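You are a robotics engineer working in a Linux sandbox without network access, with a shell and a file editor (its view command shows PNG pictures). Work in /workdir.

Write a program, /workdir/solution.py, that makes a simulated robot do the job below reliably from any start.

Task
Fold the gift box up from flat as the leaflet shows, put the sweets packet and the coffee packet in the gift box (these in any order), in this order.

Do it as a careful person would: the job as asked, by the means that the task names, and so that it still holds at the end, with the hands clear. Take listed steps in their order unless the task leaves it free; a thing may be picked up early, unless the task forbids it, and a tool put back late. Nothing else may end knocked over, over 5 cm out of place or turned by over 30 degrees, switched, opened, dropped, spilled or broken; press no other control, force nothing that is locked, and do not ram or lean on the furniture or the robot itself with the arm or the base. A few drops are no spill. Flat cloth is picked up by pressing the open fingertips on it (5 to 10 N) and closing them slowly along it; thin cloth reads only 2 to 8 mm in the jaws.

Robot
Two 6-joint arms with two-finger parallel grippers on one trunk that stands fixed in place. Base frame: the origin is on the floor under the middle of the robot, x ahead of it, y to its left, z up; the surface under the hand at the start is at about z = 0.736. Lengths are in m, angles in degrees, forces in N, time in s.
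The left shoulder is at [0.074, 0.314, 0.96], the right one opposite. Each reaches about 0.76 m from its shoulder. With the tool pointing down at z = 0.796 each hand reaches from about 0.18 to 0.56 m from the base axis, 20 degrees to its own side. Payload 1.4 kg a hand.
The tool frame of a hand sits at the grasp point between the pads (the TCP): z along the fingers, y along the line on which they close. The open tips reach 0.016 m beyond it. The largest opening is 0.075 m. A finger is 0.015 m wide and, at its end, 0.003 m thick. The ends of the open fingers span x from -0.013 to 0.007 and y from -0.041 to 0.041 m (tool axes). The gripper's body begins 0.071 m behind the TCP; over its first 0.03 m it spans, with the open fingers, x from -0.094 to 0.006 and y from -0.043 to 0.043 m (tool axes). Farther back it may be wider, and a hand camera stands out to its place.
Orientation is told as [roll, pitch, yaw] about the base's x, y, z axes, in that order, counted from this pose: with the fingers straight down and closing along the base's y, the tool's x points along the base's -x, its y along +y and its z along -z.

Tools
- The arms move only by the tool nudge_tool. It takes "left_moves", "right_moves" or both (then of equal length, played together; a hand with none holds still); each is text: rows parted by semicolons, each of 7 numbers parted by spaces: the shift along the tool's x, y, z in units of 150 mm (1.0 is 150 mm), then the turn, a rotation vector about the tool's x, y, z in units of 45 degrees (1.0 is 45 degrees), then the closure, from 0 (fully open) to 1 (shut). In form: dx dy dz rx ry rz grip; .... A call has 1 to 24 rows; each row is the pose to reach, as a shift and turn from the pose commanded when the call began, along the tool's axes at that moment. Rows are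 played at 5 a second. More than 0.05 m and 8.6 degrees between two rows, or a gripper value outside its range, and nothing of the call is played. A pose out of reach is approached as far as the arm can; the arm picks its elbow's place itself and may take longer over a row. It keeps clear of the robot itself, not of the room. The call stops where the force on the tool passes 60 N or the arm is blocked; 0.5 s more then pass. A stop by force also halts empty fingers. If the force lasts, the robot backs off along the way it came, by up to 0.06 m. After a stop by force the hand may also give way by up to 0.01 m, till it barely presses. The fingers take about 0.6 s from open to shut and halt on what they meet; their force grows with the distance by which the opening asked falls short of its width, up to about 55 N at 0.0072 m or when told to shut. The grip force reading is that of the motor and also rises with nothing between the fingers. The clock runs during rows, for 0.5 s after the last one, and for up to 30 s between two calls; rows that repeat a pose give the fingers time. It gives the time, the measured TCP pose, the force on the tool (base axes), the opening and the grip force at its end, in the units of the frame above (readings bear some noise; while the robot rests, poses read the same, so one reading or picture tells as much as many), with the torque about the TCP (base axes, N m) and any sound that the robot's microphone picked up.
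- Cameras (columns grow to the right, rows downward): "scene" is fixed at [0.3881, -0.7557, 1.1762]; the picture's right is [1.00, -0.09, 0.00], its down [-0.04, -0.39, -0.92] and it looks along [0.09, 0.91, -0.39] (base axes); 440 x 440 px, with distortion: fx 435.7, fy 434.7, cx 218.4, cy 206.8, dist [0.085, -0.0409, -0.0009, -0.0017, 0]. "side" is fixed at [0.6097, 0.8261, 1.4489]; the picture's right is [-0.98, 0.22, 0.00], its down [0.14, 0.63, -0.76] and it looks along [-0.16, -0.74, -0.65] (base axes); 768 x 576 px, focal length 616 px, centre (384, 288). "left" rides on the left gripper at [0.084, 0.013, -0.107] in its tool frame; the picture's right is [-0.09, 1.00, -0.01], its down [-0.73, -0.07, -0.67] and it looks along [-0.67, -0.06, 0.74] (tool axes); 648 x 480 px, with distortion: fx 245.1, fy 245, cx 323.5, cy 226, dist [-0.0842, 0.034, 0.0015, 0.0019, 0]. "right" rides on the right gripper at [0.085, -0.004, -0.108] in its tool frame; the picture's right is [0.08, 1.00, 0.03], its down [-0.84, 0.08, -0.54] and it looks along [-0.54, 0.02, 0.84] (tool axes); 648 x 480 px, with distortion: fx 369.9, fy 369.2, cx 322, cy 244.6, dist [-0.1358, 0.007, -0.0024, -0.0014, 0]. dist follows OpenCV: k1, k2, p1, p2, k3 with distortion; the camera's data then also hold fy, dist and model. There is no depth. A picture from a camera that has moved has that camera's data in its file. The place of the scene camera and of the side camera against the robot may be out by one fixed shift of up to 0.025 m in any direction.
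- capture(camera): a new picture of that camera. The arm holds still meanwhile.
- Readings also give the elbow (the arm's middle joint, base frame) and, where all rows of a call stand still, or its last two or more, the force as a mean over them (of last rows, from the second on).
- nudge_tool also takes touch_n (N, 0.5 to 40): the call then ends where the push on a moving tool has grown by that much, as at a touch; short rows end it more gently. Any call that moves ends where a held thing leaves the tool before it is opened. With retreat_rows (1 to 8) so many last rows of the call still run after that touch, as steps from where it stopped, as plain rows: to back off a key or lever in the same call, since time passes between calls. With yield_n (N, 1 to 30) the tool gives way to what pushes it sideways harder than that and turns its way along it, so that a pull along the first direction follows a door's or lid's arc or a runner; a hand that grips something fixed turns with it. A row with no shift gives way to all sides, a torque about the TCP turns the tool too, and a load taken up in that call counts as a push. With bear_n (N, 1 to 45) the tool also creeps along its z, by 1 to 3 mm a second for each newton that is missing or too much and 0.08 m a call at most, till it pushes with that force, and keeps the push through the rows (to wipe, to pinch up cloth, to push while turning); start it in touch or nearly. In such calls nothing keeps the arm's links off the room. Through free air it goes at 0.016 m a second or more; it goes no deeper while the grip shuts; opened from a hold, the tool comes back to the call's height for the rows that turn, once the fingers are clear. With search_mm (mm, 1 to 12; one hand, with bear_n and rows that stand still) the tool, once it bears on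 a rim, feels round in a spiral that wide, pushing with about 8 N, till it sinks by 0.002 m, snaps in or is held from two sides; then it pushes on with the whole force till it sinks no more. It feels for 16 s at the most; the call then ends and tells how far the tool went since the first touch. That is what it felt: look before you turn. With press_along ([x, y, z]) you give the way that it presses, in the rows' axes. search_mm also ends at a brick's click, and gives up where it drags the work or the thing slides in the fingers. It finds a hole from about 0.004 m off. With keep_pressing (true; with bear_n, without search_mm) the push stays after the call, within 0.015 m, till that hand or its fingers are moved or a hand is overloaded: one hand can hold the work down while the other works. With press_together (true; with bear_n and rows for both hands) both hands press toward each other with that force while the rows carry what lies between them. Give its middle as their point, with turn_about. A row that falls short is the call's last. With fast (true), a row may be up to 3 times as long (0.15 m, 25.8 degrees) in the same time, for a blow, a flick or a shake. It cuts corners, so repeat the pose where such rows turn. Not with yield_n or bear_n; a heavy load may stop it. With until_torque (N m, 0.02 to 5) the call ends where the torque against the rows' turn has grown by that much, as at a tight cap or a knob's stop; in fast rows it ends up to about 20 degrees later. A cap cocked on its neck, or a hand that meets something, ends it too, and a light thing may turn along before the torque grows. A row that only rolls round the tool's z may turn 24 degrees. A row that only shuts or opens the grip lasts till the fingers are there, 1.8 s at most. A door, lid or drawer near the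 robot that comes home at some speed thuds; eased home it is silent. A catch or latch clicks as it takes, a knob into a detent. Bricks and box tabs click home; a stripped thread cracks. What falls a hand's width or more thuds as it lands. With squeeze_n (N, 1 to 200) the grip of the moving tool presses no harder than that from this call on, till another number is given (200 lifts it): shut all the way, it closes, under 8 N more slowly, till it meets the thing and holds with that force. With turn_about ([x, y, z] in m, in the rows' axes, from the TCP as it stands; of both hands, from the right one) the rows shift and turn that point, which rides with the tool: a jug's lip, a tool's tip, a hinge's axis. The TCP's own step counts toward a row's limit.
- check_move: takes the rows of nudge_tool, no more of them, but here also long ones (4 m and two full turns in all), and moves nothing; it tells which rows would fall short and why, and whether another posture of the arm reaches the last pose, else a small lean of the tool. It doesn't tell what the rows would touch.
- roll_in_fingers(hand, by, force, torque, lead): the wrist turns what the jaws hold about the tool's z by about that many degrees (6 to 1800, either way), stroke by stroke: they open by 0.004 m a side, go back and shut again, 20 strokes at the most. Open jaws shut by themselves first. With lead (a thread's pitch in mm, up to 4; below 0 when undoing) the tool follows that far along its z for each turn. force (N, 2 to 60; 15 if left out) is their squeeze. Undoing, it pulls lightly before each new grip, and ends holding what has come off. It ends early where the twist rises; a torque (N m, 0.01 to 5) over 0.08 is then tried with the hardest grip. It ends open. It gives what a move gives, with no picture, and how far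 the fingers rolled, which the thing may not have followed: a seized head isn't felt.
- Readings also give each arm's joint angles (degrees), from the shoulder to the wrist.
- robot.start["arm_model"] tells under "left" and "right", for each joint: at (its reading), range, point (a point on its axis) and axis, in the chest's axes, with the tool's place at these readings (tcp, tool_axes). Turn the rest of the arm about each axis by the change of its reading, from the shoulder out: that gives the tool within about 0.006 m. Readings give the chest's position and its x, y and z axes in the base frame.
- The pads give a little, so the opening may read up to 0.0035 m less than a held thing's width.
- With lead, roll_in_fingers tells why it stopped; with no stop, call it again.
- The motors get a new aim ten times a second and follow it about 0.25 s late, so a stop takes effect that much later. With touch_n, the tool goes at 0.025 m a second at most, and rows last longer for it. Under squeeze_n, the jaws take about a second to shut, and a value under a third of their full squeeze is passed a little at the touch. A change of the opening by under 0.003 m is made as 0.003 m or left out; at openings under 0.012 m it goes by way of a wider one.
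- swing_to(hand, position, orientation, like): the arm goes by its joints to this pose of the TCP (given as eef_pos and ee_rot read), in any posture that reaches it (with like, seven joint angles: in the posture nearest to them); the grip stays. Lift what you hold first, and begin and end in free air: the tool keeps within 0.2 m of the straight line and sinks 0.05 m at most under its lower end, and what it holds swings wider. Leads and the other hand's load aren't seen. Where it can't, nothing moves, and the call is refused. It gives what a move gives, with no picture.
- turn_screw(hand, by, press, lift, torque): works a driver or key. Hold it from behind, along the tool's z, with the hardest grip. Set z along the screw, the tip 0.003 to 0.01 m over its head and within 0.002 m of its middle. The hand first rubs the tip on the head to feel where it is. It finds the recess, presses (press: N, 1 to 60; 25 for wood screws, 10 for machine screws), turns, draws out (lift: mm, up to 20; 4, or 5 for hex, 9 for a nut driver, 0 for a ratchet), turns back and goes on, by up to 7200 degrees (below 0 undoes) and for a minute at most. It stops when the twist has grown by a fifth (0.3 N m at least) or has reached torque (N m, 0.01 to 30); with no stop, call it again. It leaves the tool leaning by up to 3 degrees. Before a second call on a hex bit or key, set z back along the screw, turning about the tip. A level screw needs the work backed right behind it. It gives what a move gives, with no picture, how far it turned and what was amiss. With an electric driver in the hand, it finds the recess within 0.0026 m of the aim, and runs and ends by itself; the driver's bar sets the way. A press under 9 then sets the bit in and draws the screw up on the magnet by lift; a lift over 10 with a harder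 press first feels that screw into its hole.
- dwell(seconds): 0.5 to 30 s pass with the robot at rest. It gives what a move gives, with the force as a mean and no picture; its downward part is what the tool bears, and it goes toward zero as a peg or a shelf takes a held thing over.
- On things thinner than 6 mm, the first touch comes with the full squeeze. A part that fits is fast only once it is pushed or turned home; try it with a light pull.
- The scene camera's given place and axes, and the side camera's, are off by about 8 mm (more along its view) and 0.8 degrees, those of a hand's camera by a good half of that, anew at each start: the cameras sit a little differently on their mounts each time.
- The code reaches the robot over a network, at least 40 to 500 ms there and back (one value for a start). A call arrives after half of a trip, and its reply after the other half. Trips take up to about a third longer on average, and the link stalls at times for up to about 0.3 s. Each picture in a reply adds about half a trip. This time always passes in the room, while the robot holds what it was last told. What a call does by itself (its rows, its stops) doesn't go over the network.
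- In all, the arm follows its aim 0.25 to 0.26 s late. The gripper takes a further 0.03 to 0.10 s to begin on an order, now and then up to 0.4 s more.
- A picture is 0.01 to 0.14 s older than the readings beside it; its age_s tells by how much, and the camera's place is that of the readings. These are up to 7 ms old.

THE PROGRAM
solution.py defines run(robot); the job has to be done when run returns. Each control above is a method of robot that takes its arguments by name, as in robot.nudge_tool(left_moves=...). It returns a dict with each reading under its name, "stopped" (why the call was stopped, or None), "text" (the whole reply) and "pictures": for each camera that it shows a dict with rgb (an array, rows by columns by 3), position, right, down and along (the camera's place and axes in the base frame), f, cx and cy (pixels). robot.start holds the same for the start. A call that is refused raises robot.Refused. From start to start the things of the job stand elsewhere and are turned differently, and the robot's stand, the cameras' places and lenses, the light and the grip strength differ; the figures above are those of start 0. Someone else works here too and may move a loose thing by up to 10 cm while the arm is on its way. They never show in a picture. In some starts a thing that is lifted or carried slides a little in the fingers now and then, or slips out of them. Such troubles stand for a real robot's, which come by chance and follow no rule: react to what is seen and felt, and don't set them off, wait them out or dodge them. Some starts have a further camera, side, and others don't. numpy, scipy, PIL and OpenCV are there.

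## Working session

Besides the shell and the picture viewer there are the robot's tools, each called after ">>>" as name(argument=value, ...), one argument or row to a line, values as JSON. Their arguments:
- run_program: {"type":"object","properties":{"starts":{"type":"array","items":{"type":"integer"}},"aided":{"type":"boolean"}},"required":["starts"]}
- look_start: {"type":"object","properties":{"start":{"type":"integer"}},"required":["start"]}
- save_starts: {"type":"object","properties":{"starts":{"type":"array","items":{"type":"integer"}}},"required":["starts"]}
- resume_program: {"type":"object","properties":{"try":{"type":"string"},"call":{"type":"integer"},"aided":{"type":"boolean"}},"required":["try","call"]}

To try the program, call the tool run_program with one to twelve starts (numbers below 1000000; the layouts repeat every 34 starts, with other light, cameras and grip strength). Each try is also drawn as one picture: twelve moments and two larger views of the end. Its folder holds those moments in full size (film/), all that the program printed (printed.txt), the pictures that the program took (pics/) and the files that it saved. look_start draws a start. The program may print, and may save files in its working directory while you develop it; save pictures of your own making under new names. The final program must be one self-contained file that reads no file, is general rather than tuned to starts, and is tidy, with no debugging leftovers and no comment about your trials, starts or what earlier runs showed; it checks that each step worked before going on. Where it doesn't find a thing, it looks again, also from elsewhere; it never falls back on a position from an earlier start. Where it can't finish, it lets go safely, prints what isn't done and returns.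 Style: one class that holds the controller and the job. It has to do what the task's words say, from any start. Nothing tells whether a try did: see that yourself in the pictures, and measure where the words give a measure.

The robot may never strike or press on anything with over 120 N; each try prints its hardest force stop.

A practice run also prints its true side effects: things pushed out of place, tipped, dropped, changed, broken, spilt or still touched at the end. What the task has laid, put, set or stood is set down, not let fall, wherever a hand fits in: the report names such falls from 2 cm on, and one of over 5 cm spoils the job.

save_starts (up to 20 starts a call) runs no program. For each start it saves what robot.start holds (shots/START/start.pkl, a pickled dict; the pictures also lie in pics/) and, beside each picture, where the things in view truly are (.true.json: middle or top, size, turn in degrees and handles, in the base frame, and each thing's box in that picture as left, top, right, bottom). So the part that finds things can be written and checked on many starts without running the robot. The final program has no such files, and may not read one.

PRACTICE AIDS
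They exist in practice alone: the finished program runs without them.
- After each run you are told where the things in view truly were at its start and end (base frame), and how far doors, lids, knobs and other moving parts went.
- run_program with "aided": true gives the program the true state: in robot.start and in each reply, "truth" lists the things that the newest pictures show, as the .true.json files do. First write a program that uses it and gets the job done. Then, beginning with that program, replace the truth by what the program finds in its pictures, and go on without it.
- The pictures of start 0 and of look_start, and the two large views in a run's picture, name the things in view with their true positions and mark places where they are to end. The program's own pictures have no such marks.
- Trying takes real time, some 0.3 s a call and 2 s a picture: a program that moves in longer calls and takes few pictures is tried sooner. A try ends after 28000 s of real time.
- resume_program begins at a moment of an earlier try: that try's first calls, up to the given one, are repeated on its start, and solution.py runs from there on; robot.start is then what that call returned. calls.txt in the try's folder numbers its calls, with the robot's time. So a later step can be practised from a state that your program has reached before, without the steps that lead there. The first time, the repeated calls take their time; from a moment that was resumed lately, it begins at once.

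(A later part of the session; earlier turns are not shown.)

>>> run_program(
  starts=[228,229,231,232,233,234,235,236,237,238,239,241],
  aided=false,
)

```text
start 228: the program ran to its end; ended at 680 s after 419 calls; force stops 0; side effects: none; picture: runs/161_start228/film.png
truly, at the start (base frame, m): gift box middle [0.415, -0.119, 0.746], turned -1.0 degrees; sweets packet middle [0.52, 0.222, 0.76], turned 110.0 degrees; gift box inside top [0.415, -0.115, 0.747], turned -1.0 degrees; coffee packet middle [0.377, -0.386, 0.762], turned -15.0 degrees; gift box left front ear middle [0.278, -0.21, 0.746], turned to 0.0 degrees (shut 90.0, open 0.0); gift box front wall middle [0.413, -0.215, 0.746], turned to 0.0 degrees (shut 90.0, open 0.0); gift box left outer wall middle [0.278, -0.116, 0.746], turned to 0.0 degrees (shut 90.0, open 0.0); gift box left wall top middle [0.245, -0.115, 0.746], turned to 0.0 degrees (shut 90.0, open 0.0); gift box left inner wall middle [0.214, -0.114, 0.746], turned to 0.0 degrees (shut 90.0, open 0.0); gift box left back ear middle [0.283, -0.022, 0.746], turned to 0.0 degrees (shut 90.0, open 0.0); gift box right front ear middle [0.548, -0.217, 0.746], turned to 0.0 degrees (shut 90.0, open 0.0); gift box back wall middle [0.418, -0.024, 0.746], turned to 0.0 degrees (shut 90.0, open 0.0); gift box right outer wall middle [0.553, -0.123, 0.746], turned to 0.0 degrees (shut 90.0, open 0.0); gift box right wall top middle [0.585, -0.123, 0.746], turned to 0.0 degrees (shut 90.0, open 0.0); gift box right back ear middle [0.552, -0.028, 0.746], turned to 0.0 degrees (shut 90.0, open 0.0); gift box right inner wall middle [0.617, -0.124, 0.746], turned to 0.0 degrees (shut 90.0, open 0.0)
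truly, at the end (base frame, m): gift box middle [0.415, -0.119, 0.746], turned -1.0 degrees; sweets packet middle [0.52, 0.222, 0.76], turned 110.0 degrees; gift box inside top [0.415, -0.115, 0.747], turned -1.0 degrees; coffee packet middle [0.377, -0.386, 0.762], turned -15.0 degrees; gift box front wall middle [0.413, -0.215, 0.746], turned to 0.0 degrees (shut 90.0, open 0.0); gift box back wall middle [0.418, -0.024, 0.746], turned to 0.0 degrees (shut 90.0, open 0.0); gift box right front ear middle [0.548, -0.217, 0.746], turned to 0.0 degrees (shut 90.0, open 0.0); gift box left back ear middle [0.283, -0.022, 0.746], turned to 0.0 degrees (shut 90.0, open 0.0); gift box left front ear middle [0.278, -0.21, 0.746], turned to 0.0 degrees (shut 90.0, open 0.0); gift box right back ear middle [0.552, -0.028, 0.746], turned to 0.0 degrees (shut 90.0, open 0.0); gift box right outer wall middle [0.553, -0.123, 0.746], turned to 0.0 degrees (shut 90.0, open 0.0); gift box left outer wall middle [0.278, -0.116, 0.746], turned to 0.0 degrees (shut 90.0, open 0.0); gift box right wall top middle [0.585, -0.123, 0.746], turned to 0.0 degrees (shut 90.0, open 0.0); gift box left wall top middle [0.245, -0.115, 0.746], turned to 0.0 degrees (shut 90.0, open 0.0); gift box right inner wall middle [0.617, -0.124, 0.746], turned to 0.0 degrees (shut 90.0, open 0.0); gift box left inner wall middle [0.214, -0.114, 0.746], turned to 0.0 degrees (shut 90.0, open 0.0)
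truly, parts that move: gift box left front ear turns from 90 (shut) to 0 (open) degrees: 0 at the start, 0 to 0 on the way, 0 at the end; gift box front wall turns from 90 (shut) to 0 (open) degrees: 0 at the start, 0 to 0 on the way, 0 at the end; gift box left outer wall turns from 90 (shut) to 0 (open) degrees: 0 at the start, 0 to 0 on the way, 0 at the end; gift box left wall top turns from 90 (shut) to 0 (open) degrees: 0 at the start, 0 to 0 on the way, 0 at the end; gift box left inner wall turns from 90 (shut) to 0 (open) degrees: 0 at the start, 0 to 0 on the way, 0 at the end; gift box left back ear turns from 90 (shut) to 0 (open) degrees: 0 at the start, 0 to 0 on the way, 0 at the end; gift box right front ear turns from 90 (shut) to 0 (open) degrees: 0 at the start, 0 to 0 on the way, 0 at the end; gift box back wall turns from 90 (shut) to 0 (open) degrees: 0 at the start, 0 to 0 on the way, 0 at the end
Setback with putting the sweets aside: the sweets packet cannot be reached
Setback with putting the sweets aside: the sweets packet cannot be reached
Setback with putting the sweets aside: the sweets packet cannot be reached
Setback with putting the sweets aside: the sweets packet cannot be reached
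Stopped: putting the sweets aside did not succeed. Not done: make room, raise walls, fold ears, fold ends, pack packets

start 229: the program ran to its end; ended at 889 s after 615 calls; force stops 0; side effects: none; picture: runs/161_start229/film.png
truly, at the start (base frame, m): gift box middle [0.41, -0.206, 0.748], turned -103.0 degrees; sweets packet middle [0.509, 0.112, 0.762], turned -115.0 degrees; gift box inside top [0.414, -0.207, 0.75], turned -103.0 degrees; coffee packet middle [0.292, -0.464, 0.763], turned -51.0 degrees; gift box right wall top middle [0.371, -0.371, 0.748], turned to 0.0 degrees (shut 90.0, open 0.0); gift box right outer wall middle [0.379, -0.34, 0.748], turned to 0.0 degrees (shut 90.0, open 0.0); gift box right inner wall middle [0.364, -0.402, 0.748], turned to 0.0 degrees (shut 90.0, open 0.0); gift box right front ear middle [0.287, -0.315, 0.748], turned to 0.0 degrees (shut 90.0, open 0.0); gift box right back ear middle [0.471, -0.358, 0.748], turned to 0.0 degrees (shut 90.0, open 0.0); gift box front wall middle [0.317, -0.184, 0.748], turned to 0.0 degrees (shut 90.0, open 0.0); gift box back wall middle [0.503, -0.228, 0.748], turned to 0.0 degrees (shut 90.0, open 0.0); gift box left outer wall middle [0.442, -0.072, 0.748], turned to 0.0 degrees (shut 90.0, open 0.0); gift box left front ear middle [0.349, -0.053, 0.748], turned to 0.0 degrees (shut 90.0, open 0.0); gift box left back ear middle [0.533, -0.096, 0.748], turned to 0.0 degrees (shut 90.0, open 0.0); gift box left wall top middle [0.449, -0.04, 0.748], turned to 0.0 degrees (shut 90.0, open 0.0); gift box left inner wall middle [0.457, -0.009, 0.748], turned to 0.0 degrees (shut 90.0, open 0.0)
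truly, at the end (base frame, m): gift box middle [0.408, 0.002, 0.748], turned -91.0 degrees; sweets packet middle [0.405, 0.049, 0.765], turned 179.0 degrees; gift box inside top [0.412, 0.002, 0.75], turned -91.0 degrees; coffee packet middle [0.416, -0.042, 0.766], turned -1.0 degrees; gift box right wall top middle [0.406, -0.103, 0.807], turned to 87.1 degrees (shut 90.0, open 0.0); gift box left wall top middle [0.409, 0.108, 0.806], turned to 89.3 degrees (shut 90.0, open 0.0); gift box right outer wall middle [0.406, -0.106, 0.778], turned to 89.5 degrees (shut 90.0, open 0.0); gift box right inner wall middle [0.406, -0.099, 0.778], turned to 92.1 degrees (shut 90.0, open 0.0); gift box right back ear middle [0.444, -0.103, 0.777], turned to 89.6 degrees (shut 90.0, open 0.0); gift box left outer wall middle [0.409, 0.111, 0.778], turned to 89.5 degrees (shut 90.0, open 0.0); gift box right front ear middle [0.369, -0.102, 0.776], turned to 89.6 degrees (shut 90.0, open 0.0); gift box left inner wall middle [0.409, 0.104, 0.778], turned to 90.0 degrees (shut 90.0, open 0.0); gift box left front ear middle [0.372, 0.108, 0.776], turned to 89.6 degrees (shut 90.0, open 0.0); gift box left back ear middle [0.446, 0.107, 0.777], turned to 89.6 degrees (shut 90.0, open 0.0); gift box back wall middle [0.475, 0.002, 0.778], turned to 89.2 degrees (shut 90.0, open 0.0); gift box front wall middle [0.341, 0.003, 0.778], turned to 89.4 degrees (shut 90.0, open 0.0)
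truly, parts that move: gift box right wall top turns from 90 (shut) to 0 (open) degrees: 0 at the start, 0 to 97.8 on the way, 87.1 at the end; gift box right outer wall turns from 90 (shut) to 0 (open) degrees: 0 at the start, 0 to 90.4 on the way, 89.5 at the end; gift box right inner wall turns from 90 (shut) to 0 (open) degrees: 0 at the start, 0 to 109.5 on the way, 92.1 at the end; gift box right front ear turns from 90 (shut) to 0 (open) degrees: 0 at the start, -20.7 to 147.9 on the way, 89.6 at the end; gift box right back ear turns from 90 (shut) to 0 (open) degrees: 0 at the start, 0 to 157.9 on the way, 89.6 at the end; gift box front wall turns from 90 (shut) to 0 (open) degrees: 0 at the start, 0 to 145.9 on the way, 89.4 at the end; gift box back wall turns from 90 (shut) to 0 (open) degrees: 0 at the start, 0 to 111.5 on the way, 89.2 at the end; gift box left outer wall turns from 90 (shut) to 0 (open) degrees: 0 at the start, 0 to 89.8 on the way, 89.5 at the end
The box is folded and both packets are in it.

start 231: the program ran to its end; ended at 1006 s after 639 calls; force stops 0; side effects: none; picture: runs/161_start231/film.png
truly, at the start (base frame, m): gift box middle [0.452, -0.063, 0.733], turned -60.0 degrees; sweets packet middle [0.336, 0.217, 0.747], turned -155.0 degrees; gift box inside top [0.456, -0.061, 0.734], turned -60.0 degrees; coffee packet middle [0.491, -0.456, 0.749], turned 62.0 degrees; gift box left inner wall middle [0.351, 0.111, 0.733], turned to 0.0 degrees (shut 90.0, open 0.0); gift box left wall top middle [0.367, 0.084, 0.733], turned to 0.0 degrees (shut 90.0, open 0.0); gift box left outer wall middle [0.383, 0.056, 0.733], turned to 0.0 degrees (shut 90.0, open 0.0); gift box left front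 ear middle [0.303, 0.006, 0.733], turned to 0.0 degrees (shut 90.0, open 0.0); gift box left back ear middle [0.466, 0.1, 0.733], turned to 0.0 degrees (shut 90.0, open 0.0); gift box front wall middle [0.369, -0.111, 0.733], turned to 0.0 degrees (shut 90.0, open 0.0); gift box back wall middle [0.535, -0.015, 0.733], turned to 0.0 degrees (shut 90.0, open 0.0); gift box right front ear middle [0.438, -0.227, 0.733], turned to 0.0 degrees (shut 90.0, open 0.0); gift box right outer wall middle [0.521, -0.182, 0.733], turned to 0.0 degrees (shut 90.0, open 0.0); gift box right back ear middle [0.601, -0.133, 0.733], turned to 0.0 degrees (shut 90.0, open 0.0); gift box right wall top middle [0.537, -0.21, 0.733], turned to 0.0 degrees (shut 90.0, open 0.0); gift box right inner wall middle [0.553, -0.238, 0.733], turned to 0.0 degrees (shut 90.0, open 0.0)
truly, at the end (base frame, m): gift box middle [0.382, -0.001, 0.733], turned -91.0 degrees; sweets packet middle [0.381, 0.044, 0.75], turned 177.0 degrees; coffee packet middle [0.375, -0.048, 0.752], turned -1.0 degrees; gift box right wall top middle [0.381, -0.106, 0.791], turned to 90.9 degrees (shut 90.0, open 0.0); gift box left wall top middle [0.383, 0.104, 0.791], turned to 88.2 degrees (shut 90.0, open 0.0); gift box right outer wall middle [0.38, -0.109, 0.762], turned to 89.5 degrees (shut 90.0, open 0.0); gift box left outer wall middle [0.383, 0.108, 0.762], turned to 89.5 degrees (shut 90.0, open 0.0); gift box right inner wall middle [0.381, -0.102, 0.762], turned to 88.4 degrees (shut 90.0, open 0.0); gift box left inner wall middle [0.383, 0.101, 0.762], turned to 91.1 degrees (shut 90.0, open 0.0); gift box right back ear middle [0.418, -0.106, 0.761], turned to 89.6 degrees (shut 90.0, open 0.0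); gift box right front ear middle [0.344, -0.105, 0.761], turned to 89.6 degrees (shut 90.0, open 0.0); gift box left front ear middle [0.346, 0.105, 0.761], turned to 89.6 degrees (shut 90.0, open 0.0); gift box left back ear middle [0.42, 0.104, 0.761], turned to 89.6 degrees (shut 90.0, open 0.0); gift box front wall middle [0.315, 0.0, 0.762], turned to 89.4 degrees (shut 90.0, open 0.0); gift box back wall middle [0.449, -0.002, 0.762], turned to 89.2 degrees (shut 90.0, open 0.0)
truly, parts that move: gift box left inner wall turns from 90 (shut) to 0 (open) degrees: 0 at the start, 0 to 109.2 on the way, 91.1 at the end; gift box left wall top turns from 90 (shut) to 0 (open) degrees: 0 at the start, 0 to 98.3 on the way, 88.2 at the end; gift box left outer wall turns from 90 (shut) to 0 (open) degrees: 0 at the start, 0 to 90.4 on the way, 89.5 at the end; gift box left front ear turns from 90 (shut) to 0 (open) degrees: 0 at the start, -22.9 to 144.3 on the way, 89.6 at the end; gift box left back ear turns from 90 (shut) to 0 (open) degrees: 0 at the start, 0 to 156.9 on the way, 89.6 at the end; gift box front wall turns from 90 (shut) to 0 (open) degrees: 0 at the start, 0 to 146.6 on the way, 89.4 at the end; gift box back wall turns from 90 (shut) to 0 (open) degrees: 0 at the start, 0 to 113.2 on the way, 89.2 at the end; gift box right front ear turns from 90 (shut) to 0 (open) degrees: 0 at the start, -22.9 to 147.8 on the way, 89.6 at the end
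Setback with packing the packets: the sweets packet is not to be seen
The box is folded and both packets are in it.

start 232: the program ran to its end; ended at 909 s after 573 calls; force stops 0; side effects: none; picture: runs/161_start232/film.png
truly, at the start (base frame, m): gift box middle [0.306, 0.099, 0.74], turned -82.0 degrees; sweets packet middle [0.424, 0.45, 0.753], turned 28.0 degrees; gift box inside top [0.31, 0.099, 0.742], turned -82.0 degrees; coffee packet middle [0.63, -0.187, 0.755], turned 85.0 degrees; gift box left back ear middle [0.382, 0.245, 0.74], turned to 0.0 degrees (shut 90.0, open 0.0); gift box left inner wall middle [0.28, 0.299, 0.74], turned to 0.0 degrees (shut 90.0, open 0.0); gift box left wall top middle [0.284, 0.267, 0.74], turned to 0.0 degrees (shut 90.0, open 0.0); gift box left outer wall middle [0.288, 0.235, 0.74], turned to 0.0 degrees (shut 90.0, open 0.0); gift box left front ear middle [0.195, 0.22, 0.74], turned to 0.0 degrees (shut 90.0, open 0.0); gift box back wall middle [0.401, 0.111, 0.74], turned to 0.0 degrees (shut 90.0, open 0.0); gift box front wall middle [0.211, 0.086, 0.74], turned to 0.0 degrees (shut 90.0, open 0.0); gift box right inner wall middle [0.333, -0.101, 0.74], turned to 0.0 degrees (shut 90.0, open 0.0); gift box right back ear middle [0.418, -0.022, 0.74], turned to 0.0 degrees (shut 90.0, open 0.0); gift box right wall top middle [0.329, -0.07, 0.74], turned to 0.0 degrees (shut 90.0, open 0.0); gift box right outer wall middle [0.324, -0.038, 0.74], turned to 0.0 degrees (shut 90.0, open 0.0)
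truly, at the end (base frame, m): gift box middle [0.385, 0.003, 0.74], turned -90.0 degrees; sweets packet middle [0.382, 0.05, 0.756], turned 0.0 degrees; gift box inside top [0.389, 0.003, 0.742], turned -90.0 degrees; coffee packet middle [0.381, -0.043, 0.758], turned 1.0 degrees; gift box right wall top middle [0.385, -0.102, 0.798], turned to 90.2 degrees (shut 90.0, open 0.0); gift box left wall top middle [0.385, 0.109, 0.798], turned to 89.6 degrees (shut 90.0, open 0.0); gift box left outer wall middle [0.385, 0.112, 0.769], turned to 89.5 degrees (shut 90.0, open 0.0); gift box right outer wall middle [0.385, -0.105, 0.769], turned to 89.5 degrees (shut 90.0, open 0.0); gift box left inner wall middle [0.385, 0.105, 0.77], turned to 89.6 degrees (shut 90.0, open 0.0); gift box right inner wall middle [0.385, -0.098, 0.77], turned to 89.1 degrees (shut 90.0, open 0.0); gift box left front ear middle [0.348, 0.109, 0.768], turned to 89.6 degrees (shut 90.0, open 0.0); gift box right back ear middle [0.422, -0.102, 0.768], turned to 89.6 degrees (shut 90.0, open 0.0); gift box left back ear middle [0.422, 0.108, 0.768], turned to 89.6 degrees (shut 90.0, open 0.0); gift box right front ear middle [0.348, -0.102, 0.768], turned to 89.6 degrees (shut 90.0, open 0.0); gift box back wall middle [0.452, 0.003, 0.769], turned to 89.4 degrees (shut 90.0, open 0.0); gift box front wall middle [0.318, 0.003, 0.769], turned to 89.4 degrees (shut 90.0, open 0.0)
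truly, parts that move: gift box left back ear turns from 90 (shut) to 0 (open) degrees: 0 at the start, 0 to 157.4 on the way, 89.6 at the end; gift box left inner wall turns from 90 (shut) to 0 (open) degrees: 0 at the start, 0 to 106.9 on the way, 89.6 at the end; gift box left wall top turns from 90 (shut) to 0 (open) degrees: 0 at the start, 0 to 98.4 on the way, 89.6 at the end; gift box left outer wall turns from 90 (shut) to 0 (open) degrees: 0 at the start, 0 to 90.4 on the way, 89.5 at the end; gift box left front ear turns from 90 (shut) to 0 (open) degrees: 0 at the start, -18.7 to 147.4 on the way, 89.6 at the end; gift box back wall turns from 90 (shut) to 0 (open) degrees: 0 at the start, 0 to 113.4 on the way, 89.4 at the end; gift box front wall turns from 90 (shut) to 0 (open) degrees: 0 at the start, 0 to 144.8 on the way, 89.4 at the end; gift box right inner wall turns from 90 (shut) to 0 (open) degrees: 0 at the start, 0 to 108.4 on the way, 89.1 at the end
The box is folded and both packets are in it.

start 233: the program ran to its end; ended at 942 s after 581 calls; force stops 0; side effects: none; picture: runs/161_start233/film.png
truly, at the start (base frame, m): gift box middle [0.439, -0.029, 0.739], turned -73.0 degrees; sweets packet middle [0.351, 0.266, 0.753], turned 11.0 degrees; gift box inside top [0.443, -0.028, 0.74], turned -73.0 degrees; coffee packet middle [0.348, -0.41, 0.755], turned -43.0 degrees; gift box right front ear middle [0.389, -0.186, 0.739], turned to 0.0 degrees (shut 90.0, open 0.0); gift box front wall middle [0.348, -0.058, 0.739], turned to 0.0 degrees (shut 90.0, open 0.0); gift box right outer wall middle [0.48, -0.16, 0.739], turned to 0.0 degrees (shut 90.0, open 0.0); gift box right wall top middle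 [0.49, -0.191, 0.739], turned to 0.0 degrees (shut 90.0, open 0.0); gift box right inner wall middle [0.499, -0.222, 0.739], turned to 0.0 degrees (shut 90.0, open 0.0); gift box left front ear middle [0.309, 0.071, 0.739], turned to 0.0 degrees (shut 90.0, open 0.0); gift box left wall top middle [0.388, 0.133, 0.739], turned to 0.0 degrees (shut 90.0, open 0.0); gift box left outer wall middle [0.398, 0.102, 0.739], turned to 0.0 degrees (shut 90.0, open 0.0); gift box left inner wall middle [0.379, 0.163, 0.739], turned to 0.0 degrees (shut 90.0, open 0.0); gift box right back ear middle [0.569, -0.129, 0.739], turned to 0.0 degrees (shut 90.0, open 0.0); gift box back wall middle [0.53, -0.001, 0.739], turned to 0.0 degrees (shut 90.0, open 0.0); gift box left back ear middle [0.489, 0.128, 0.739], turned to 0.0 degrees (shut 90.0, open 0.0)
truly, at the end (base frame, m): gift box middle [0.388, 0.002, 0.739], turned -91.0 degrees; sweets packet middle [0.382, 0.048, 0.756], turned -1.0 degrees; gift box inside top [0.392, 0.002, 0.74], turned -91.0 degrees; coffee packet middle [0.385, -0.045, 0.758], turned -1.0 degrees; gift box right wall top middle [0.386, -0.103, 0.797], turned to 85.5 degrees (shut 90.0, open 0.0); gift box left wall top middle [0.391, 0.108, 0.797], turned to 91.6 degrees (shut 90.0, open 0.0); gift box right outer wall middle [0.386, -0.106, 0.768], turned to 89.5 degrees (shut 90.0, open 0.0); gift box right inner wall middle [0.386, -0.099, 0.769], turned to 93.7 degrees (shut 90.0, open 0.0); gift box left outer wall middle [0.391, 0.111, 0.768], turned to 89.5 degrees (shut 90.0, open 0.0); gift box right back ear middle [0.423, -0.104, 0.767], turned to 89.6 degrees (shut 90.0, open 0.0); gift box right front ear middle [0.349, -0.102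, 0.767], turned to 89.6 degrees (shut 90.0, open 0.0); gift box left inner wall middle [0.391, 0.104, 0.768], turned to 87.7 degrees (shut 90.0, open 0.0); gift box left front ear middle [0.354, 0.108, 0.767], turned to 89.6 degrees (shut 90.0, open 0.0); gift box left back ear middle [0.428, 0.107, 0.767], turned to 89.6 degrees (shut 90.0, open 0.0); gift box back wall middle [0.455, 0.001, 0.768], turned to 89.3 degrees (shut 90.0, open 0.0); gift box front wall middle [0.322, 0.004, 0.768], turned to 89.4 degrees (shut 90.0, open 0.0)
truly, parts that move: gift box right front ear turns from 90 (shut) to 0 (open) degrees: 0 at the start, -15.3 to 149.7 on the way, 89.6 at the end; gift box front wall turns from 90 (shut) to 0 (open) degrees: 0 at the start, 0 to 144.3 on the way, 89.4 at the end; gift box right outer wall turns from 90 (shut) to 0 (open) degrees: 0 at the start, 0 to 90.4 on the way, 89.5 at the end; gift box right wall top turns from 90 (shut) to 0 (open) degrees: 0 at the start, 0 to 99 on the way, 85.5 at the end; gift box right inner wall turns from 90 (shut) to 0 (open) degrees: 0 at the start, 0 to 108.3 on the way, 93.7 at the end; gift box left front ear turns from 90 (shut) to 0 (open) degrees: 0 at the start, -15.3 to 146.4 on the way, 89.6 at the end; gift box left wall top turns from 90 (shut) to 0 (open) degrees: 0 at the start, 0 to 99.6 on the way, 91.6 at the end; gift box left outer wall turns from 90 (shut) to 0 (open) degrees: 0 at the start, 0 to 90.4 on the way, 89.5 at the end
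The box is folded and both packets are in it.

start 234: the program ran to its end; ended at 879 s after 594 calls; force stops 0; side effects: none; picture: runs/161_start234/film.png
truly, at the start (base frame, m): gift box middle [0.488, -0.143, 0.735], turned -144.0 degrees; sweets packet middle [0.359, 0.059, 0.749], turned -170.0 degrees; gift box inside top [0.491, -0.147, 0.736], turned -144.0 degrees; coffee packet middle [0.347, -0.496, 0.751], turned 176.0 degrees; gift box right inner wall middle [0.325, -0.262, 0.735], turned to 0.0 degrees (shut 90.0, open 0.0); gift box right wall top middle [0.351, -0.243, 0.735], turned to 0.0 degrees (shut 90.0, open 0.0); gift box right outer wall middle [0.377, -0.224, 0.735], turned to 0.0 degrees (shut 90.0, open 0.0); gift box right front ear middle [0.324, -0.146, 0.735], turned to 0.0 degrees (shut 90.0, open 0.0); gift box right back ear middle [0.435, -0.299, 0.735], turned to 0.0 degrees (shut 90.0, open 0.0); gift box front wall middle [0.432, -0.066, 0.735], turned to 0.0 degrees (shut 90.0, open 0.0); gift box back wall middle [0.545, -0.221, 0.735], turned to 0.0 degrees (shut 90.0, open 0.0); gift box left outer wall middle [0.6, -0.062, 0.735], turned to 0.0 degrees (shut 90.0, open 0.0); gift box left front ear middle [0.542, 0.012, 0.735], turned to 0.0 degrees (shut 90.0, open 0.0); gift box left back ear middle [0.653, -0.14, 0.735], turned to 0.0 degrees (shut 90.0, open 0.0)
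truly, at the end (base frame, m): gift box middle [0.384, -0.008, 0.735], turned -91.0 degrees; sweets packet middle [0.378, 0.04, 0.752], turned 179.0 degrees; gift box inside top [0.388, -0.008, 0.736], turned -91.0 degrees; coffee packet middle [0.378, -0.055, 0.754], turned 179.0 degrees; gift box right wall top middle [0.382, -0.114, 0.793], turned to 89.0 degrees (shut 90.0, open 0.0); gift box left wall top middle [0.385, 0.097, 0.793], turned to 85.0 degrees (shut 90.0, open 0.0); gift box right outer wall middle [0.382, -0.117, 0.764], turned to 89.5 degrees (shut 90.0, open 0.0); gift box left outer wall middle [0.385, 0.1, 0.764], turned to 89.5 degrees (shut 90.0, open 0.0); gift box right inner wall middle [0.382, -0.11, 0.764], turned to 90.3 degrees (shut 90.0, open 0.0); gift box left inner wall middle [0.385, 0.093, 0.765], turned to 94.3 degrees (shut 90.0, open 0.0); gift box right front ear middle [0.345, -0.113, 0.763], turned to 89.6 degrees (shut 90.0, open 0.0); gift box right back ear middle [0.419, -0.114, 0.763], turned to 89.6 degrees (shut 90.0, open 0.0); gift box left back ear middle [0.423, 0.096, 0.763], turned to 89.6 degrees (shut 90.0, open 0.0); gift box left front ear middle [0.348, 0.097, 0.763], turned to 89.6 degrees (shut 90.0, open 0.0); gift box front wall middle [0.317, -0.007, 0.764], turned to 89.4 degrees (shut 90.0, open 0.0); gift box back wall middle [0.451, -0.009, 0.764], turned to 89.1 degrees (shut 90.0, open 0.0)
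truly, parts that move: gift box right inner wall turns from 90 (shut) to 0 (open) degrees: 0 at the start, 0 to 109.5 on the way, 90.3 at the end; gift box right wall top turns from 90 (shut) to 0 (open) degrees: 0 at the start, 0 to 98 on the way, 89 at the end; gift box right outer wall turns from 90 (shut) to 0 (open) degrees: 0 at the start, 0 to 90.4 on the way, 89.5 at the end; gift box right front ear turns from 90 (shut) to 0 (open) degrees: 0 at the start, -37.4 to 143.8 on the way, 89.6 at the end; gift box right back ear turns from 90 (shut) to 0 (open) degrees: 0 at the start, 0 to 155.8 on the way, 89.6 at the end; gift box front wall turns from 90 (shut) to 0 (open) degrees: 0 at the start, 0 to 150.9 on the way, 89.4 at the end; gift box back wall turns from 90 (shut) to 0 (open) degrees: 0 at the start, 0 to 114.7 on the way, 89.1 at the end; gift box left outer wall turns from 90 (shut) to 0 (open) degrees: 0 at the start, 0 to 90.4 on the way, 89.5 at the end
The box is folded and both packets are in it.

start 235: the program ran to its end; ended at 942 s after 627 calls; force stops 0; side effects: none; picture: runs/161_start235/film.png
truly, at the start (base frame, m): gift box middle [0.435, -0.21, 0.751], turned -27.0 degrees; sweets packet middle [0.596, 0.13, 0.765], turned 97.0 degrees; gift box inside top [0.437, -0.206, 0.753], turned -27.0 degrees; coffee packet middle [0.409, -0.509, 0.768], turned -1.0 degrees; gift box front wall middle [0.392, -0.295, 0.751], turned to 0.0 degrees (shut 90.0, open 0.0); gift box left front ear middle [0.272, -0.233, 0.751], turned to 0.0 degrees (shut 90.0, open 0.0); gift box right front ear middle [0.513, -0.354, 0.751], turned to 0.0 degrees (shut 90.0, open 0.0)
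truly, at the end (base frame, m): gift box middle [0.394, 0.005, 0.751], turned 91.0 degrees; sweets packet middle [0.388, 0.053, 0.768], turned -179.0 degrees; gift box inside top [0.39, 0.005, 0.753], turned 91.0 degrees; coffee packet middle [0.388, -0.041, 0.771], turned 0.0 degrees; gift box left wall top middle [0.396, -0.1, 0.809], turned to 88.3 degrees (shut 90.0, open 0.0); gift box right wall top middle [0.392, 0.11, 0.809], turned to 90.1 degrees (shut 90.0, open 0.0); gift box left outer wall middle [0.396, -0.104, 0.78], turned to 89.5 degrees (shut 90.0, open 0.0); gift box left inner wall middle [0.396, -0.096, 0.781], turned to 90.9 degrees (shut 90.0, open 0.0); gift box right outer wall middle [0.392, 0.113, 0.78], turned to 89.5 degrees (shut 90.0, open 0.0); gift box left back ear middle [0.359, -0.101, 0.779], turned to 89.6 degrees (shut 90.0, open 0.0); gift box left front ear middle [0.433, -0.1, 0.779], turned to 89.6 degrees (shut 90.0, open 0.0); gift box right inner wall middle [0.392, 0.106, 0.781], turned to 89.2 degrees (shut 90.0, open 0.0); gift box right back ear middle [0.355, 0.109, 0.779], turned to 89.6 degrees (shut 90.0, open 0.0); gift box right front ear middle [0.429, 0.111, 0.779], turned to 89.6 degrees (shut 90.0, open 0.0); gift box back wall middle [0.327, 0.004, 0.78], turned to 89.5 degrees (shut 90.0, open 0.0); gift box front wall middle [0.461, 0.006, 0.78], turned to 89.2 degrees (shut 90.0, open 0.0)
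truly, parts that move: gift box front wall turns from 90 (shut) to 0 (open) degrees: 0 at the start, 0 to 112.1 on the way, 89.2 at the end; gift box left front ear turns from 90 (shut) to 0 (open) degrees: 0 at the start, 0 to 156 on the way, 89.6 at the end; gift box right front ear turns from 90 (shut) to 0 (open) degrees: 0 at the start, 0 to 151.9 on the way, 89.6 at the end; gift box left back ear turns from 90 (shut) to 0 (open) degrees: 0 at the start, -21.5 to 147.1 on the way, 89.6 at the end; gift box left outer wall turns from 90 (shut) to 0 (open) degrees: 0 at the start, 0 to 90.4 on the way, 89.5 at the end; gift box back wall turns from 90 (shut) to 0 (open) degrees: 0 at the start, 0 to 146.1 on the way, 89.5 at the end; gift box left wall top turns from 90 (shut) to 0 (open) degrees: 0 at the start, 0 to 98.9 on the way, 88.3 at the end; gift box right outer wall turns from 90 (shut) to 0 (open) degrees: 0 at the start, 0 to 90.4 on the way, 89.5 at the end
The box is folded and both packets are in it.

start 236: the program ran to its end; ended at 5591 s after 1732 calls; force stops 0; side effects: none; picture: runs/161_start236/film.png
truly, at the start (base frame, m): gift box middle [0.446, -0.021, 0.737], turned -130.0 degrees; sweets packet middle [0.374, 0.245, 0.751], turned -59.0 degrees; gift box inside top [0.449, -0.023, 0.738], turned -130.0 degrees; coffee packet middle [0.405, -0.425, 0.752], turned -47.0 degrees; gift box front wall middle [0.372, 0.041, 0.737], turned to 0.0 degrees (shut 90.0, open 0.0); gift box right inner wall middle [0.317, -0.176, 0.737], turned to 0.0 degrees (shut 90.0, open 0.0); gift box right wall top middle [0.337, -0.151, 0.737], turned to 0.0 degrees (shut 90.0, open 0.0); gift box left front ear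 middle [0.459, 0.143, 0.737], turned to 0.0 degrees (shut 90.0, open 0.0); gift box right outer wall middle [0.358, -0.126, 0.737], turned to 0.0 degrees (shut 90.0, open 0.0); gift box right back ear middle [0.432, -0.184, 0.737], turned to 0.0 degrees (shut 90.0, open 0.0); gift box right front ear middle [0.287, -0.064, 0.737], turned to 0.0 degrees (shut 90.0, open 0.0); gift box left outer wall middle [0.533, 0.085, 0.737], turned to 0.0 degrees (shut 90.0, open 0.0); gift box left wall top middle [0.554, 0.11, 0.737], turned to 0.0 degrees (shut 90.0, open 0.0); gift box back wall middle [0.519, -0.082, 0.737], turned to 0.0 degrees (shut 90.0, open 0.0); gift box left inner wall middle [0.574, 0.135, 0.737], turned to 0.0 degrees (shut 90.0, open 0.0); gift box left back ear middle [0.604, 0.023, 0.737], turned to 0.0 degrees (shut 90.0, open 0.0)
truly, at the end (base frame, m): gift box middle [0.387, 0.057, 0.737], turned -86.0 degrees; sweets packet middle [0.418, 0.369, 0.751], turned 0.0 degrees; gift box inside top [0.391, 0.057, 0.738], turned -86.0 degrees; coffee packet middle [0.405, -0.425, 0.752], turned -47.0 degrees; gift box right wall top middle [0.397, -0.088, 0.786], turned to 34.8 degrees (shut 90.0, open 0.0); gift box right inner wall middle [0.395, -0.061, 0.798], turned to 74.0 degrees (shut 90.0, open 0.0); gift box right outer wall middle [0.395, -0.07, 0.759], turned to 51.3 degrees (shut 90.0, open 0.0); gift box left back ear middle [0.432, 0.165, 0.775], turned to 88.4 degrees (shut 90.0, open 0.0); gift box right back ear middle [0.446, -0.045, 0.775], turned to 89.6 degrees (shut 90.0, open 0.0); gift box right front ear middle [0.354, -0.054, 0.768], turned to 83.8 degrees (shut 90.0, open 0.0); gift box left inner wall middle [0.375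, 0.258, 0.737], turned to 0.0 degrees (shut 90.0, open 0.0); gift box left wall top middle [0.377, 0.226, 0.737], turned to 0.0 degrees (shut 90.0, open 0.0); gift box left front ear middle [0.34, 0.162, 0.768], turned to 83.6 degrees (shut 90.0, open 0.0); gift box left outer wall middle [0.379, 0.194, 0.737], turned to 0.2 degrees (shut 90.0, open 0.0); gift box front wall middle [0.318, 0.052, 0.766], turned to 83.3 degrees (shut 90.0, open 0.0); gift box back wall middle [0.466, 0.062, 0.763], turned to 64.1 degrees (shut 90.0, open 0.0)
truly, parts that move: gift box front wall turns from 90 (shut) to 0 (open) degrees: 0 at the start, 0 to 144.9 on the way, 83.3 at the end; gift box right inner wall turns from 90 (shut) to 0 (open) degrees: 0 at the start, 0 to 126.5 on the way, 74 at the end; gift box right wall top turns from 90 (shut) to 0 (open) degrees: 0 at the start, 0 to 65.6 on the way, 34.8 at the end; gift box left front ear turns from 90 (shut) to 0 (open) degrees: 0 at the start, -18.9 to 148 on the way, 83.6 at the end; gift box right outer wall turns from 90 (shut) to 0 (open) degrees: 0 at the start, -0.1 to 91.1 on the way, 51.3 at the end; gift box right back ear turns from 90 (shut) to 0 (open) degrees: 0 at the start, 0 to 157.5 on the way, 89.6 at the end; gift box right front ear turns from 90 (shut) to 0 (open) degrees: 0 at the start, -18.9 to 145.9 on the way, 83.8 at the end; gift box left outer wall turns from 90 (shut) to 0 (open) degrees: 0 at the start, 0 to 4.1 on the way, 0.2 at the end
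Setback with locking the right end: rolling the right end over did not succeed
Setback with locking the right end: rolling the right end over did not succeed
Setback with locking the right end: rolling the right end over did not succeed
Setback with locking the right end: rolling the right end over did not succeed
Stopped: locking the right end did not succeed. Not done: fold ends, pack packets

start 237: the program ran to its end; ended at 988 s after 610 calls; force stops 0; side effects: none; picture: runs/161_start237/film.png
truly, at the start (base frame, m): gift box middle [0.329, 0.083, 0.743], turned 98.0 degrees; sweets packet middle [0.345, 0.382, 0.757], turned -107.0 degrees; gift box inside top [0.325, 0.083, 0.745], turned 98.0 degrees; coffee packet middle [0.55, -0.303, 0.758], turned 66.0 degrees; gift box right outer wall middle [0.31, 0.219, 0.743], turned to 0.0 degrees (shut 90.0, open 0.0); gift box right back ear middle [0.217, 0.203, 0.743], turned to 0.0 degrees (shut 90.0, open 0.0); gift box right wall top middle [0.305, 0.251, 0.743], turned to 0.0 degrees (shut 90.0, open 0.0); gift box back wall middle [0.235, 0.07, 0.743], turned to 0.0 degrees (shut 90.0, open 0.0); gift box right inner wall middle [0.301, 0.283, 0.743], turned to 0.0 degrees (shut 90.0, open 0.0); gift box right front ear middle [0.404, 0.23, 0.743], turned to 0.0 degrees (shut 90.0, open 0.0); gift box front wall middle [0.424, 0.097, 0.743], turned to 0.0 degrees (shut 90.0, open 0.0); gift box left outer wall middle [0.349, -0.053, 0.743], turned to 0.0 degrees (shut 90.0, open 0.0); gift box left back ear middle [0.255, -0.063, 0.743], turned to 0.0 degrees (shut 90.0, open 0.0); gift box left front ear middle [0.442, -0.037, 0.743], turned to 0.0 degrees (shut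 90.0, open 0.0); gift box left wall top middle [0.353, -0.085, 0.743], turned to 0.0 degrees (shut 90.0, open 0.0); gift box left inner wall middle [0.358, -0.116, 0.743], turned to 0.0 degrees (shut 90.0, open 0.0)
truly, at the end (base frame, m): gift box middle [0.384, 0.003, 0.743], turned 91.0 degrees; sweets packet middle [0.381, 0.046, 0.76], turned -179.0 degrees; gift box inside top [0.38, 0.003, 0.745], turned 91.0 degrees; coffee packet middle [0.382, -0.042, 0.761], turned 2.0 degrees; gift box left wall top middle [0.386, -0.102, 0.802], turned to 89.6 degrees (shut 90.0, open 0.0); gift box right wall top middle [0.382, 0.108, 0.801], turned to 92.8 degrees (shut 90.0, open 0.0); gift box left outer wall middle [0.387, -0.105, 0.773], turned to 89.5 degrees (shut 90.0, open 0.0); gift box right outer wall middle [0.381, 0.112, 0.773], turned to 89.5 degrees (shut 90.0, open 0.0); gift box left inner wall middle [0.386, -0.098, 0.773], turned to 89.6 degrees (shut 90.0, open 0.0); gift box right inner wall middle [0.382, 0.105, 0.773], turned to 86.5 degrees (shut 90.0, open 0.0); gift box right back ear middle [0.345, 0.107, 0.772], turned to 89.6 degrees (shut 90.0, open 0.0); gift box left back ear middle [0.349, -0.103, 0.772], turned to 89.6 degrees (shut 90.0, open 0.0); gift box left front ear middle [0.424, -0.101, 0.772], turned to 89.6 degrees (shut 90.0, open 0.0); gift box right front ear middle [0.419, 0.109, 0.772], turned to 89.6 degrees (shut 90.0, open 0.0); gift box back wall middle [0.317, 0.002, 0.773], turned to 89.4 degrees (shut 90.0, open 0.0); gift box front wall middle [0.451, 0.005, 0.773], turned to 89.1 degrees (shut 90.0, open 0.0)
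truly, parts that move: gift box right outer wall turns from 90 (shut) to 0 (open) degrees: 0 at the start, 0 to 90.4 on the way, 89.5 at the end; gift box right back ear turns from 90 (shut) to 0 (open) degrees: 0 at the start, -28 to 145.3 on the way, 89.6 at the end; gift box right wall top turns from 90 (shut) to 0 (open) degrees: 0 at the start, 0 to 98.6 on the way, 92.8 at the end; gift box back wall turns from 90 (shut) to 0 (open) degrees: 0 at the start, 0 to 148.6 on the way, 89.4 at the end; gift box right inner wall turns from 90 (shut) to 0 (open) degrees: 0 at the start, 0 to 108.2 on the way, 86.5 at the end; gift box right front ear turns from 90 (shut) to 0 (open) degrees: 0 at the start, 0 to 153.1 on the way, 89.6 at the end; gift box front wall turns from 90 (shut) to 0 (open) degrees: 0 at the start, 0 to 113.9 on the way, 89.1 at the end; gift box left outer wall turns from 90 (shut) to 0 (open) degrees: 0 at the start, 0 to 90.4 on the way, 89.5 at the end
Setback with packing the packets: the sweets packet is not to be seen
The box is folded and both packets are in it.

start 238: the program ran to its end; ended at 1186 s after 725 calls; force stops 0; side effects: none; picture: runs/161_start238/film.png
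truly, at the start (base frame, m): gift box middle [0.516, 0.12, 0.737], turned 108.0 degrees; sweets packet middle [0.522, 0.42, 0.752], turned -14.0 degrees; gift box inside top [0.512, 0.118, 0.739], turned 108.0 degrees; coffee packet middle [0.474, -0.263, 0.752], turned -168.0 degrees; gift box right inner wall middle [0.453, 0.311, 0.737], turned to 0.0 degrees (shut 90.0, open 0.0); gift box right back ear middle [0.384, 0.218, 0.737], turned to 0.0 degrees (shut 90.0, open 0.0); gift box right wall top middle [0.463, 0.281, 0.737], turned to 0.0 degrees (shut 90.0, open 0.0); gift box right outer wall middle [0.473, 0.25, 0.737], turned to 0.0 degrees (shut 90.0, open 0.0)
truly, at the end (base frame, m): gift box middle [0.418, -0.013, 0.737], turned 87.0 degrees; sweets packet middle [0.417, 0.036, 0.755], turned -3.0 degrees; coffee packet middle [0.413, -0.06, 0.755], turned 177.0 degrees; gift box left wall top middle [0.412, -0.118, 0.796], turned to 89.5 degrees (shut 90.0, open 0.0); gift box right wall top middle [0.423, 0.092, 0.796], turned to 86.0 degrees (shut 90.0, open 0.0); gift box left outer wall middle [0.412, -0.122, 0.767], turned to 89.5 degrees (shut 90.0, open 0.0); gift box right outer wall middle [0.423, 0.095, 0.767], turned to 89.5 degrees (shut 90.0, open 0.0); gift box left inner wall middle [0.412, -0.115, 0.767], turned to 89.8 degrees (shut 90.0, open 0.0); gift box right inner wall middle [0.423, 0.088, 0.767], turned to 93.3 degrees (shut 90.0, open 0.0); gift box left front ear middle [0.449, -0.12, 0.766], turned to 89.6 degrees (shut 90.0, open 0.0); gift box right back ear middle [0.386, 0.094, 0.766], turned to 89.6 degrees (shut 90.0, open 0.0); gift box left back ear middle [0.375, -0.116, 0.766], turned to 89.6 degrees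 (shut 90.0, open 0.0); gift box right front ear middle [0.46, 0.09, 0.766], turned to 89.6 degrees (shut 90.0, open 0.0); gift box front wall middle [0.484, -0.017, 0.767], turned to 89.2 degrees (shut 90.0, open 0.0); gift box back wall middle [0.351, -0.01, 0.767], turned to 89.4 degrees (shut 90.0, open 0.0); leaflet middle [0.797, 0.012, 0.869], turned -77.0 degrees
truly, parts that move: gift box right inner wall turns from 90 (shut) to 0 (open) degrees: 0 at the start, 0 to 107 on the way, 93.3 at the end; gift box right back ear turns from 90 (shut) to 0 (open) degrees: 0 at the start, -25.2 to 144.6 on the way, 89.6 at the end; gift box right wall top turns from 90 (shut) to 0 (open) degrees: 0 at the start, 0 to 98.8 on the way, 86 at the end; gift box right outer wall turns from 90 (shut) to 0 (open) degrees: 0 at the start, 0 to 90.4 on the way, 89.5 at the end; gift box left back ear turns from 90 (shut) to 0 (open) degrees: 0 at the start, -25.2 to 149.4 on the way, 89.6 at the end; gift box back wall turns from 90 (shut) to 0 (open) degrees: 0 at the start, 0 to 147.6 on the way, 89.4 at the end; gift box right front ear turns from 90 (shut) to 0 (open) degrees: 0 at the start, 0 to 160.8 on the way, 89.6 at the end; gift box left outer wall turns from 90 (shut) to 0 (open) degrees: 0 at the start, 0 to 90.4 on the way, 89.5 at the end
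Setback with raising the long walls: the wall has slipped out of the jaws
The box is folded and both packets are in it.

start 239: the program ran to its end; ended at 993 s after 610 calls; force stops 0; side effects: none; picture: runs/161_start239/film.png
truly, at the start (base frame, m): gift box middle [0.428, 0.153, 0.742], turned -74.0 degrees; sweets packet middle [0.223, 0.39, 0.757], turned -158.0 degrees; gift box inside top [0.431, 0.155, 0.744], turned -74.0 degrees; coffee packet middle [0.407, -0.134, 0.759], turned -11.0 degrees; gift box right front ear middle [0.375, -0.002, 0.742], turned to 0.0 degrees (shut 90.0, open 0.0); gift box left inner wall middle [0.371, 0.347, 0.742], turned to 0.0 degrees (shut 90.0, open 0.0); gift box left wall top middle [0.38, 0.316, 0.742], turned to 0.0 degrees (shut 90.0, open 0.0); gift box left outer wall middle [0.389, 0.285, 0.742], turned to 0.0 degrees (shut 90.0, open 0.0); gift box front wall middle [0.336, 0.127, 0.742], turned to 0.0 degrees (shut 90.0, open 0.0); gift box left front ear middle [0.299, 0.256, 0.742], turned to 0.0 degrees (shut 90.0, open 0.0); gift box left back ear middle [0.48, 0.309, 0.742], turned to 0.0 degrees (shut 90.0, open 0.0); gift box right outer wall middle [0.466, 0.021, 0.742], turned to 0.0 degrees (shut 90.0, open 0.0); gift box right wall top middle [0.475, -0.01, 0.742], turned to 0.0 degrees (shut 90.0, open 0.0); gift box right inner wall middle [0.484, -0.04, 0.742], turned to 0.0 degrees (shut 90.0, open 0.0); gift box back wall middle [0.519, 0.18, 0.742], turned to 0.0 degrees (shut 90.0, open 0.0); gift box right back ear middle [0.556, 0.051, 0.742], turned to 0.0 degrees (shut 90.0, open 0.0)
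truly, at the end (base frame, m): gift box middle [0.39, -0.001, 0.742], turned -90.0 degrees; sweets packet middle [0.386, 0.045, 0.76], turned 180.0 degrees; coffee packet middle [0.392, -0.047, 0.762], turned 0.0 degrees; gift box left wall top middle [0.39, 0.104, 0.8], turned to 90.2 degrees (shut 90.0, open 0.0); gift box right wall top middle [0.391, -0.107, 0.8], turned to 91.0 degrees (shut 90.0, open 0.0); gift box left outer wall middle [0.39, 0.107, 0.772], turned to 89.5 degrees (shut 90.0, open 0.0); gift box right outer wall middle [0.391, -0.11, 0.772], turned to 89.5 degrees (shut 90.0, open 0.0); gift box left inner wall middle [0.39, 0.1, 0.772], turned to 89.1 degrees (shut 90.0, open 0.0); gift box right inner wall middle [0.391, -0.103, 0.772], turned to 88.3 degrees (shut 90.0, open 0.0); gift box left back ear middle [0.427, 0.104, 0.77], turned to 89.6 degrees (shut 90.0, open 0.0); gift box left front ear middle [0.353, 0.104, 0.77], turned to 89.6 degrees (shut 90.0, open 0.0); gift box right front ear middle [0.354, -0.107, 0.77], turned to 89.6 degrees (shut 90.0, open 0.0); gift box right back ear middle [0.428, -0.106, 0.77], turned to 89.6 degrees (shut 90.0, open 0.0); gift box front wall middle [0.324, -0.001, 0.771], turned to 89.4 degrees (shut 90.0, open 0.0); gift box back wall middle [0.457, -0.001, 0.771], turned to 89.2 degrees (shut 90.0, open 0.0); leaflet middle [0.747, 0.279, 0.873], turned -82.0 degrees
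truly, parts that move: gift box right front ear turns from 90 (shut) to 0 (open) degrees: 0 at the start, -23.5 to 147.1 on the way, 89.6 at the end; gift box left inner wall turns from 90 (shut) to 0 (open) degrees: 0 at the start, 0 to 106.7 on the way, 89.1 at the end; gift box left wall top turns from 90 (shut) to 0 (open) degrees: 0 at the start, 0 to 98.3 on the way, 90.2 at the end; gift box left outer wall turns from 90 (shut) to 0 (open) degrees: 0 at the start, 0 to 90.4 on the way, 89.5 at the end; gift box front wall turns from 90 (shut) to 0 (open) degrees: 0 at the start, 0 to 147.1 on the way, 89.4 at the end; gift box left front ear turns from 90 (shut) to 0 (open) degrees: 0 at the start, -23.5 to 146.8 on the way, 89.6 at the end; gift box left back ear turns from 90 (shut) to 0 (open) degrees: 0 at the start, 0 to 161.5 on the way, 89.6 at the end; gift box right outer wall turns from 90 (shut) to 0 (open) degrees: 0 at the start, 0 to 90.4 on the way, 89.5 at the end
The box is folded and both packets are in it.

start 241: the program ran to its end; ended at 993 s after 660 calls; force stops 0; side effects: none; picture: runs/161_start241/film.png
truly, at the start (base frame, m): gift box middle [0.464, 0.124, 0.74], turned -50.0 degrees; sweets packet middle [0.427, 0.441, 0.753], turned 149.0 degrees; gift box inside top [0.467, 0.127, 0.741], turned -50.0 degrees; coffee packet middle [0.51, -0.266, 0.756], turned 34.0 degrees; gift box left inner wall middle [0.334, 0.278, 0.74], turned to 0.0 degrees (shut 90.0, open 0.0); gift box left wall top middle [0.354, 0.254, 0.74], turned to 0.0 degrees (shut 90.0, open 0.0); gift box left back ear middle [0.449, 0.288, 0.74], turned to 0.0 degrees (shut 90.0, open 0.0); gift box left outer wall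 middle [0.375, 0.229, 0.74], turned to 0.0 degrees (shut 90.0, open 0.0); gift box left front ear middle [0.305, 0.166, 0.74], turned to 0.0 degrees (shut 90.0, open 0.0)
truly, at the end (base frame, m): gift box middle [0.385, -0.007, 0.74], turned -91.0 degrees; sweets packet middle [0.382, 0.04, 0.756], turned 179.0 degrees; gift box inside top [0.389, -0.007, 0.741], turned -91.0 degrees; coffee packet middle [0.379, -0.054, 0.759], turned -1.0 degrees; gift box right wall top middle [0.383, -0.113, 0.798], turned to 89.9 degrees (shut 90.0, open 0.0); gift box left wall top middle [0.387, 0.098, 0.798], turned to 88.5 degrees (shut 90.0, open 0.0); gift box left outer wall middle [0.387, 0.101, 0.769], turned to 89.5 degrees (shut 90.0, open 0.0); gift box right outer wall middle [0.383, -0.116, 0.769], turned to 89.5 degrees (shut 90.0, open 0.0); gift box left inner wall middle [0.387, 0.094, 0.77], turned to 90.8 degrees (shut 90.0, open 0.0); gift box right inner wall middle [0.383, -0.109, 0.769], turned to 89.4 degrees (shut 90.0, open 0.0); gift box left back ear middle [0.424, 0.097, 0.768], turned to 89.6 degrees (shut 90.0, open 0.0); gift box right back ear middle [0.42, -0.113, 0.768], turned to 89.6 degrees (shut 90.0, open 0.0); gift box left front ear middle [0.35, 0.098, 0.768], turned to 89.6 degrees (shut 90.0, open 0.0); gift box right front ear middle [0.346, -0.112, 0.768], turned to 89.6 degrees (shut 90.0, open 0.0); gift box back wall middle [0.452, -0.009, 0.769], turned to 89.2 degrees (shut 90.0, open 0.0); gift box front wall middle [0.318, -0.006, 0.769], turned to 89.4 degrees (shut 90.0, open 0.0)
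truly, parts that move: gift box left inner wall turns from 90 (shut) to 0 (open) degrees: 0 at the start, -1.2 to 107.5 on the way, 90.8 at the end; gift box left wall top turns from 90 (shut) to 0 (open) degrees: 0 at the start, -1.2 to 98.6 on the way, 88.5 at the end; gift box left back ear turns from 90 (shut) to 0 (open) degrees: 0 at the start, 0 to 161.9 on the way, 89.6 at the end; gift box left outer wall turns from 90 (shut) to 0 (open) degrees: 0 at the start, 0 to 90.4 on the way, 89.5 at the end; gift box left front ear turns from 90 (shut) to 0 (open) degrees: 0 at the start, -25.9 to 144.6 on the way, 89.6 at the end; gift box front wall turns from 90 (shut) to 0 (open) degrees: 0 at the start, 0 to 147.6 on the way, 89.4 at the end; gift box right front ear turns from 90 (shut) to 0 (open) degrees: 0 at the start, -25.9 to 146.6 on the way, 89.6 at the end; gift box back wall turns from 90 (shut) to 0 (open) degrees: 0 at the start, 0 to 113.7 on the way, 89.2 at the end
The box is folded and both packets are in it.
```

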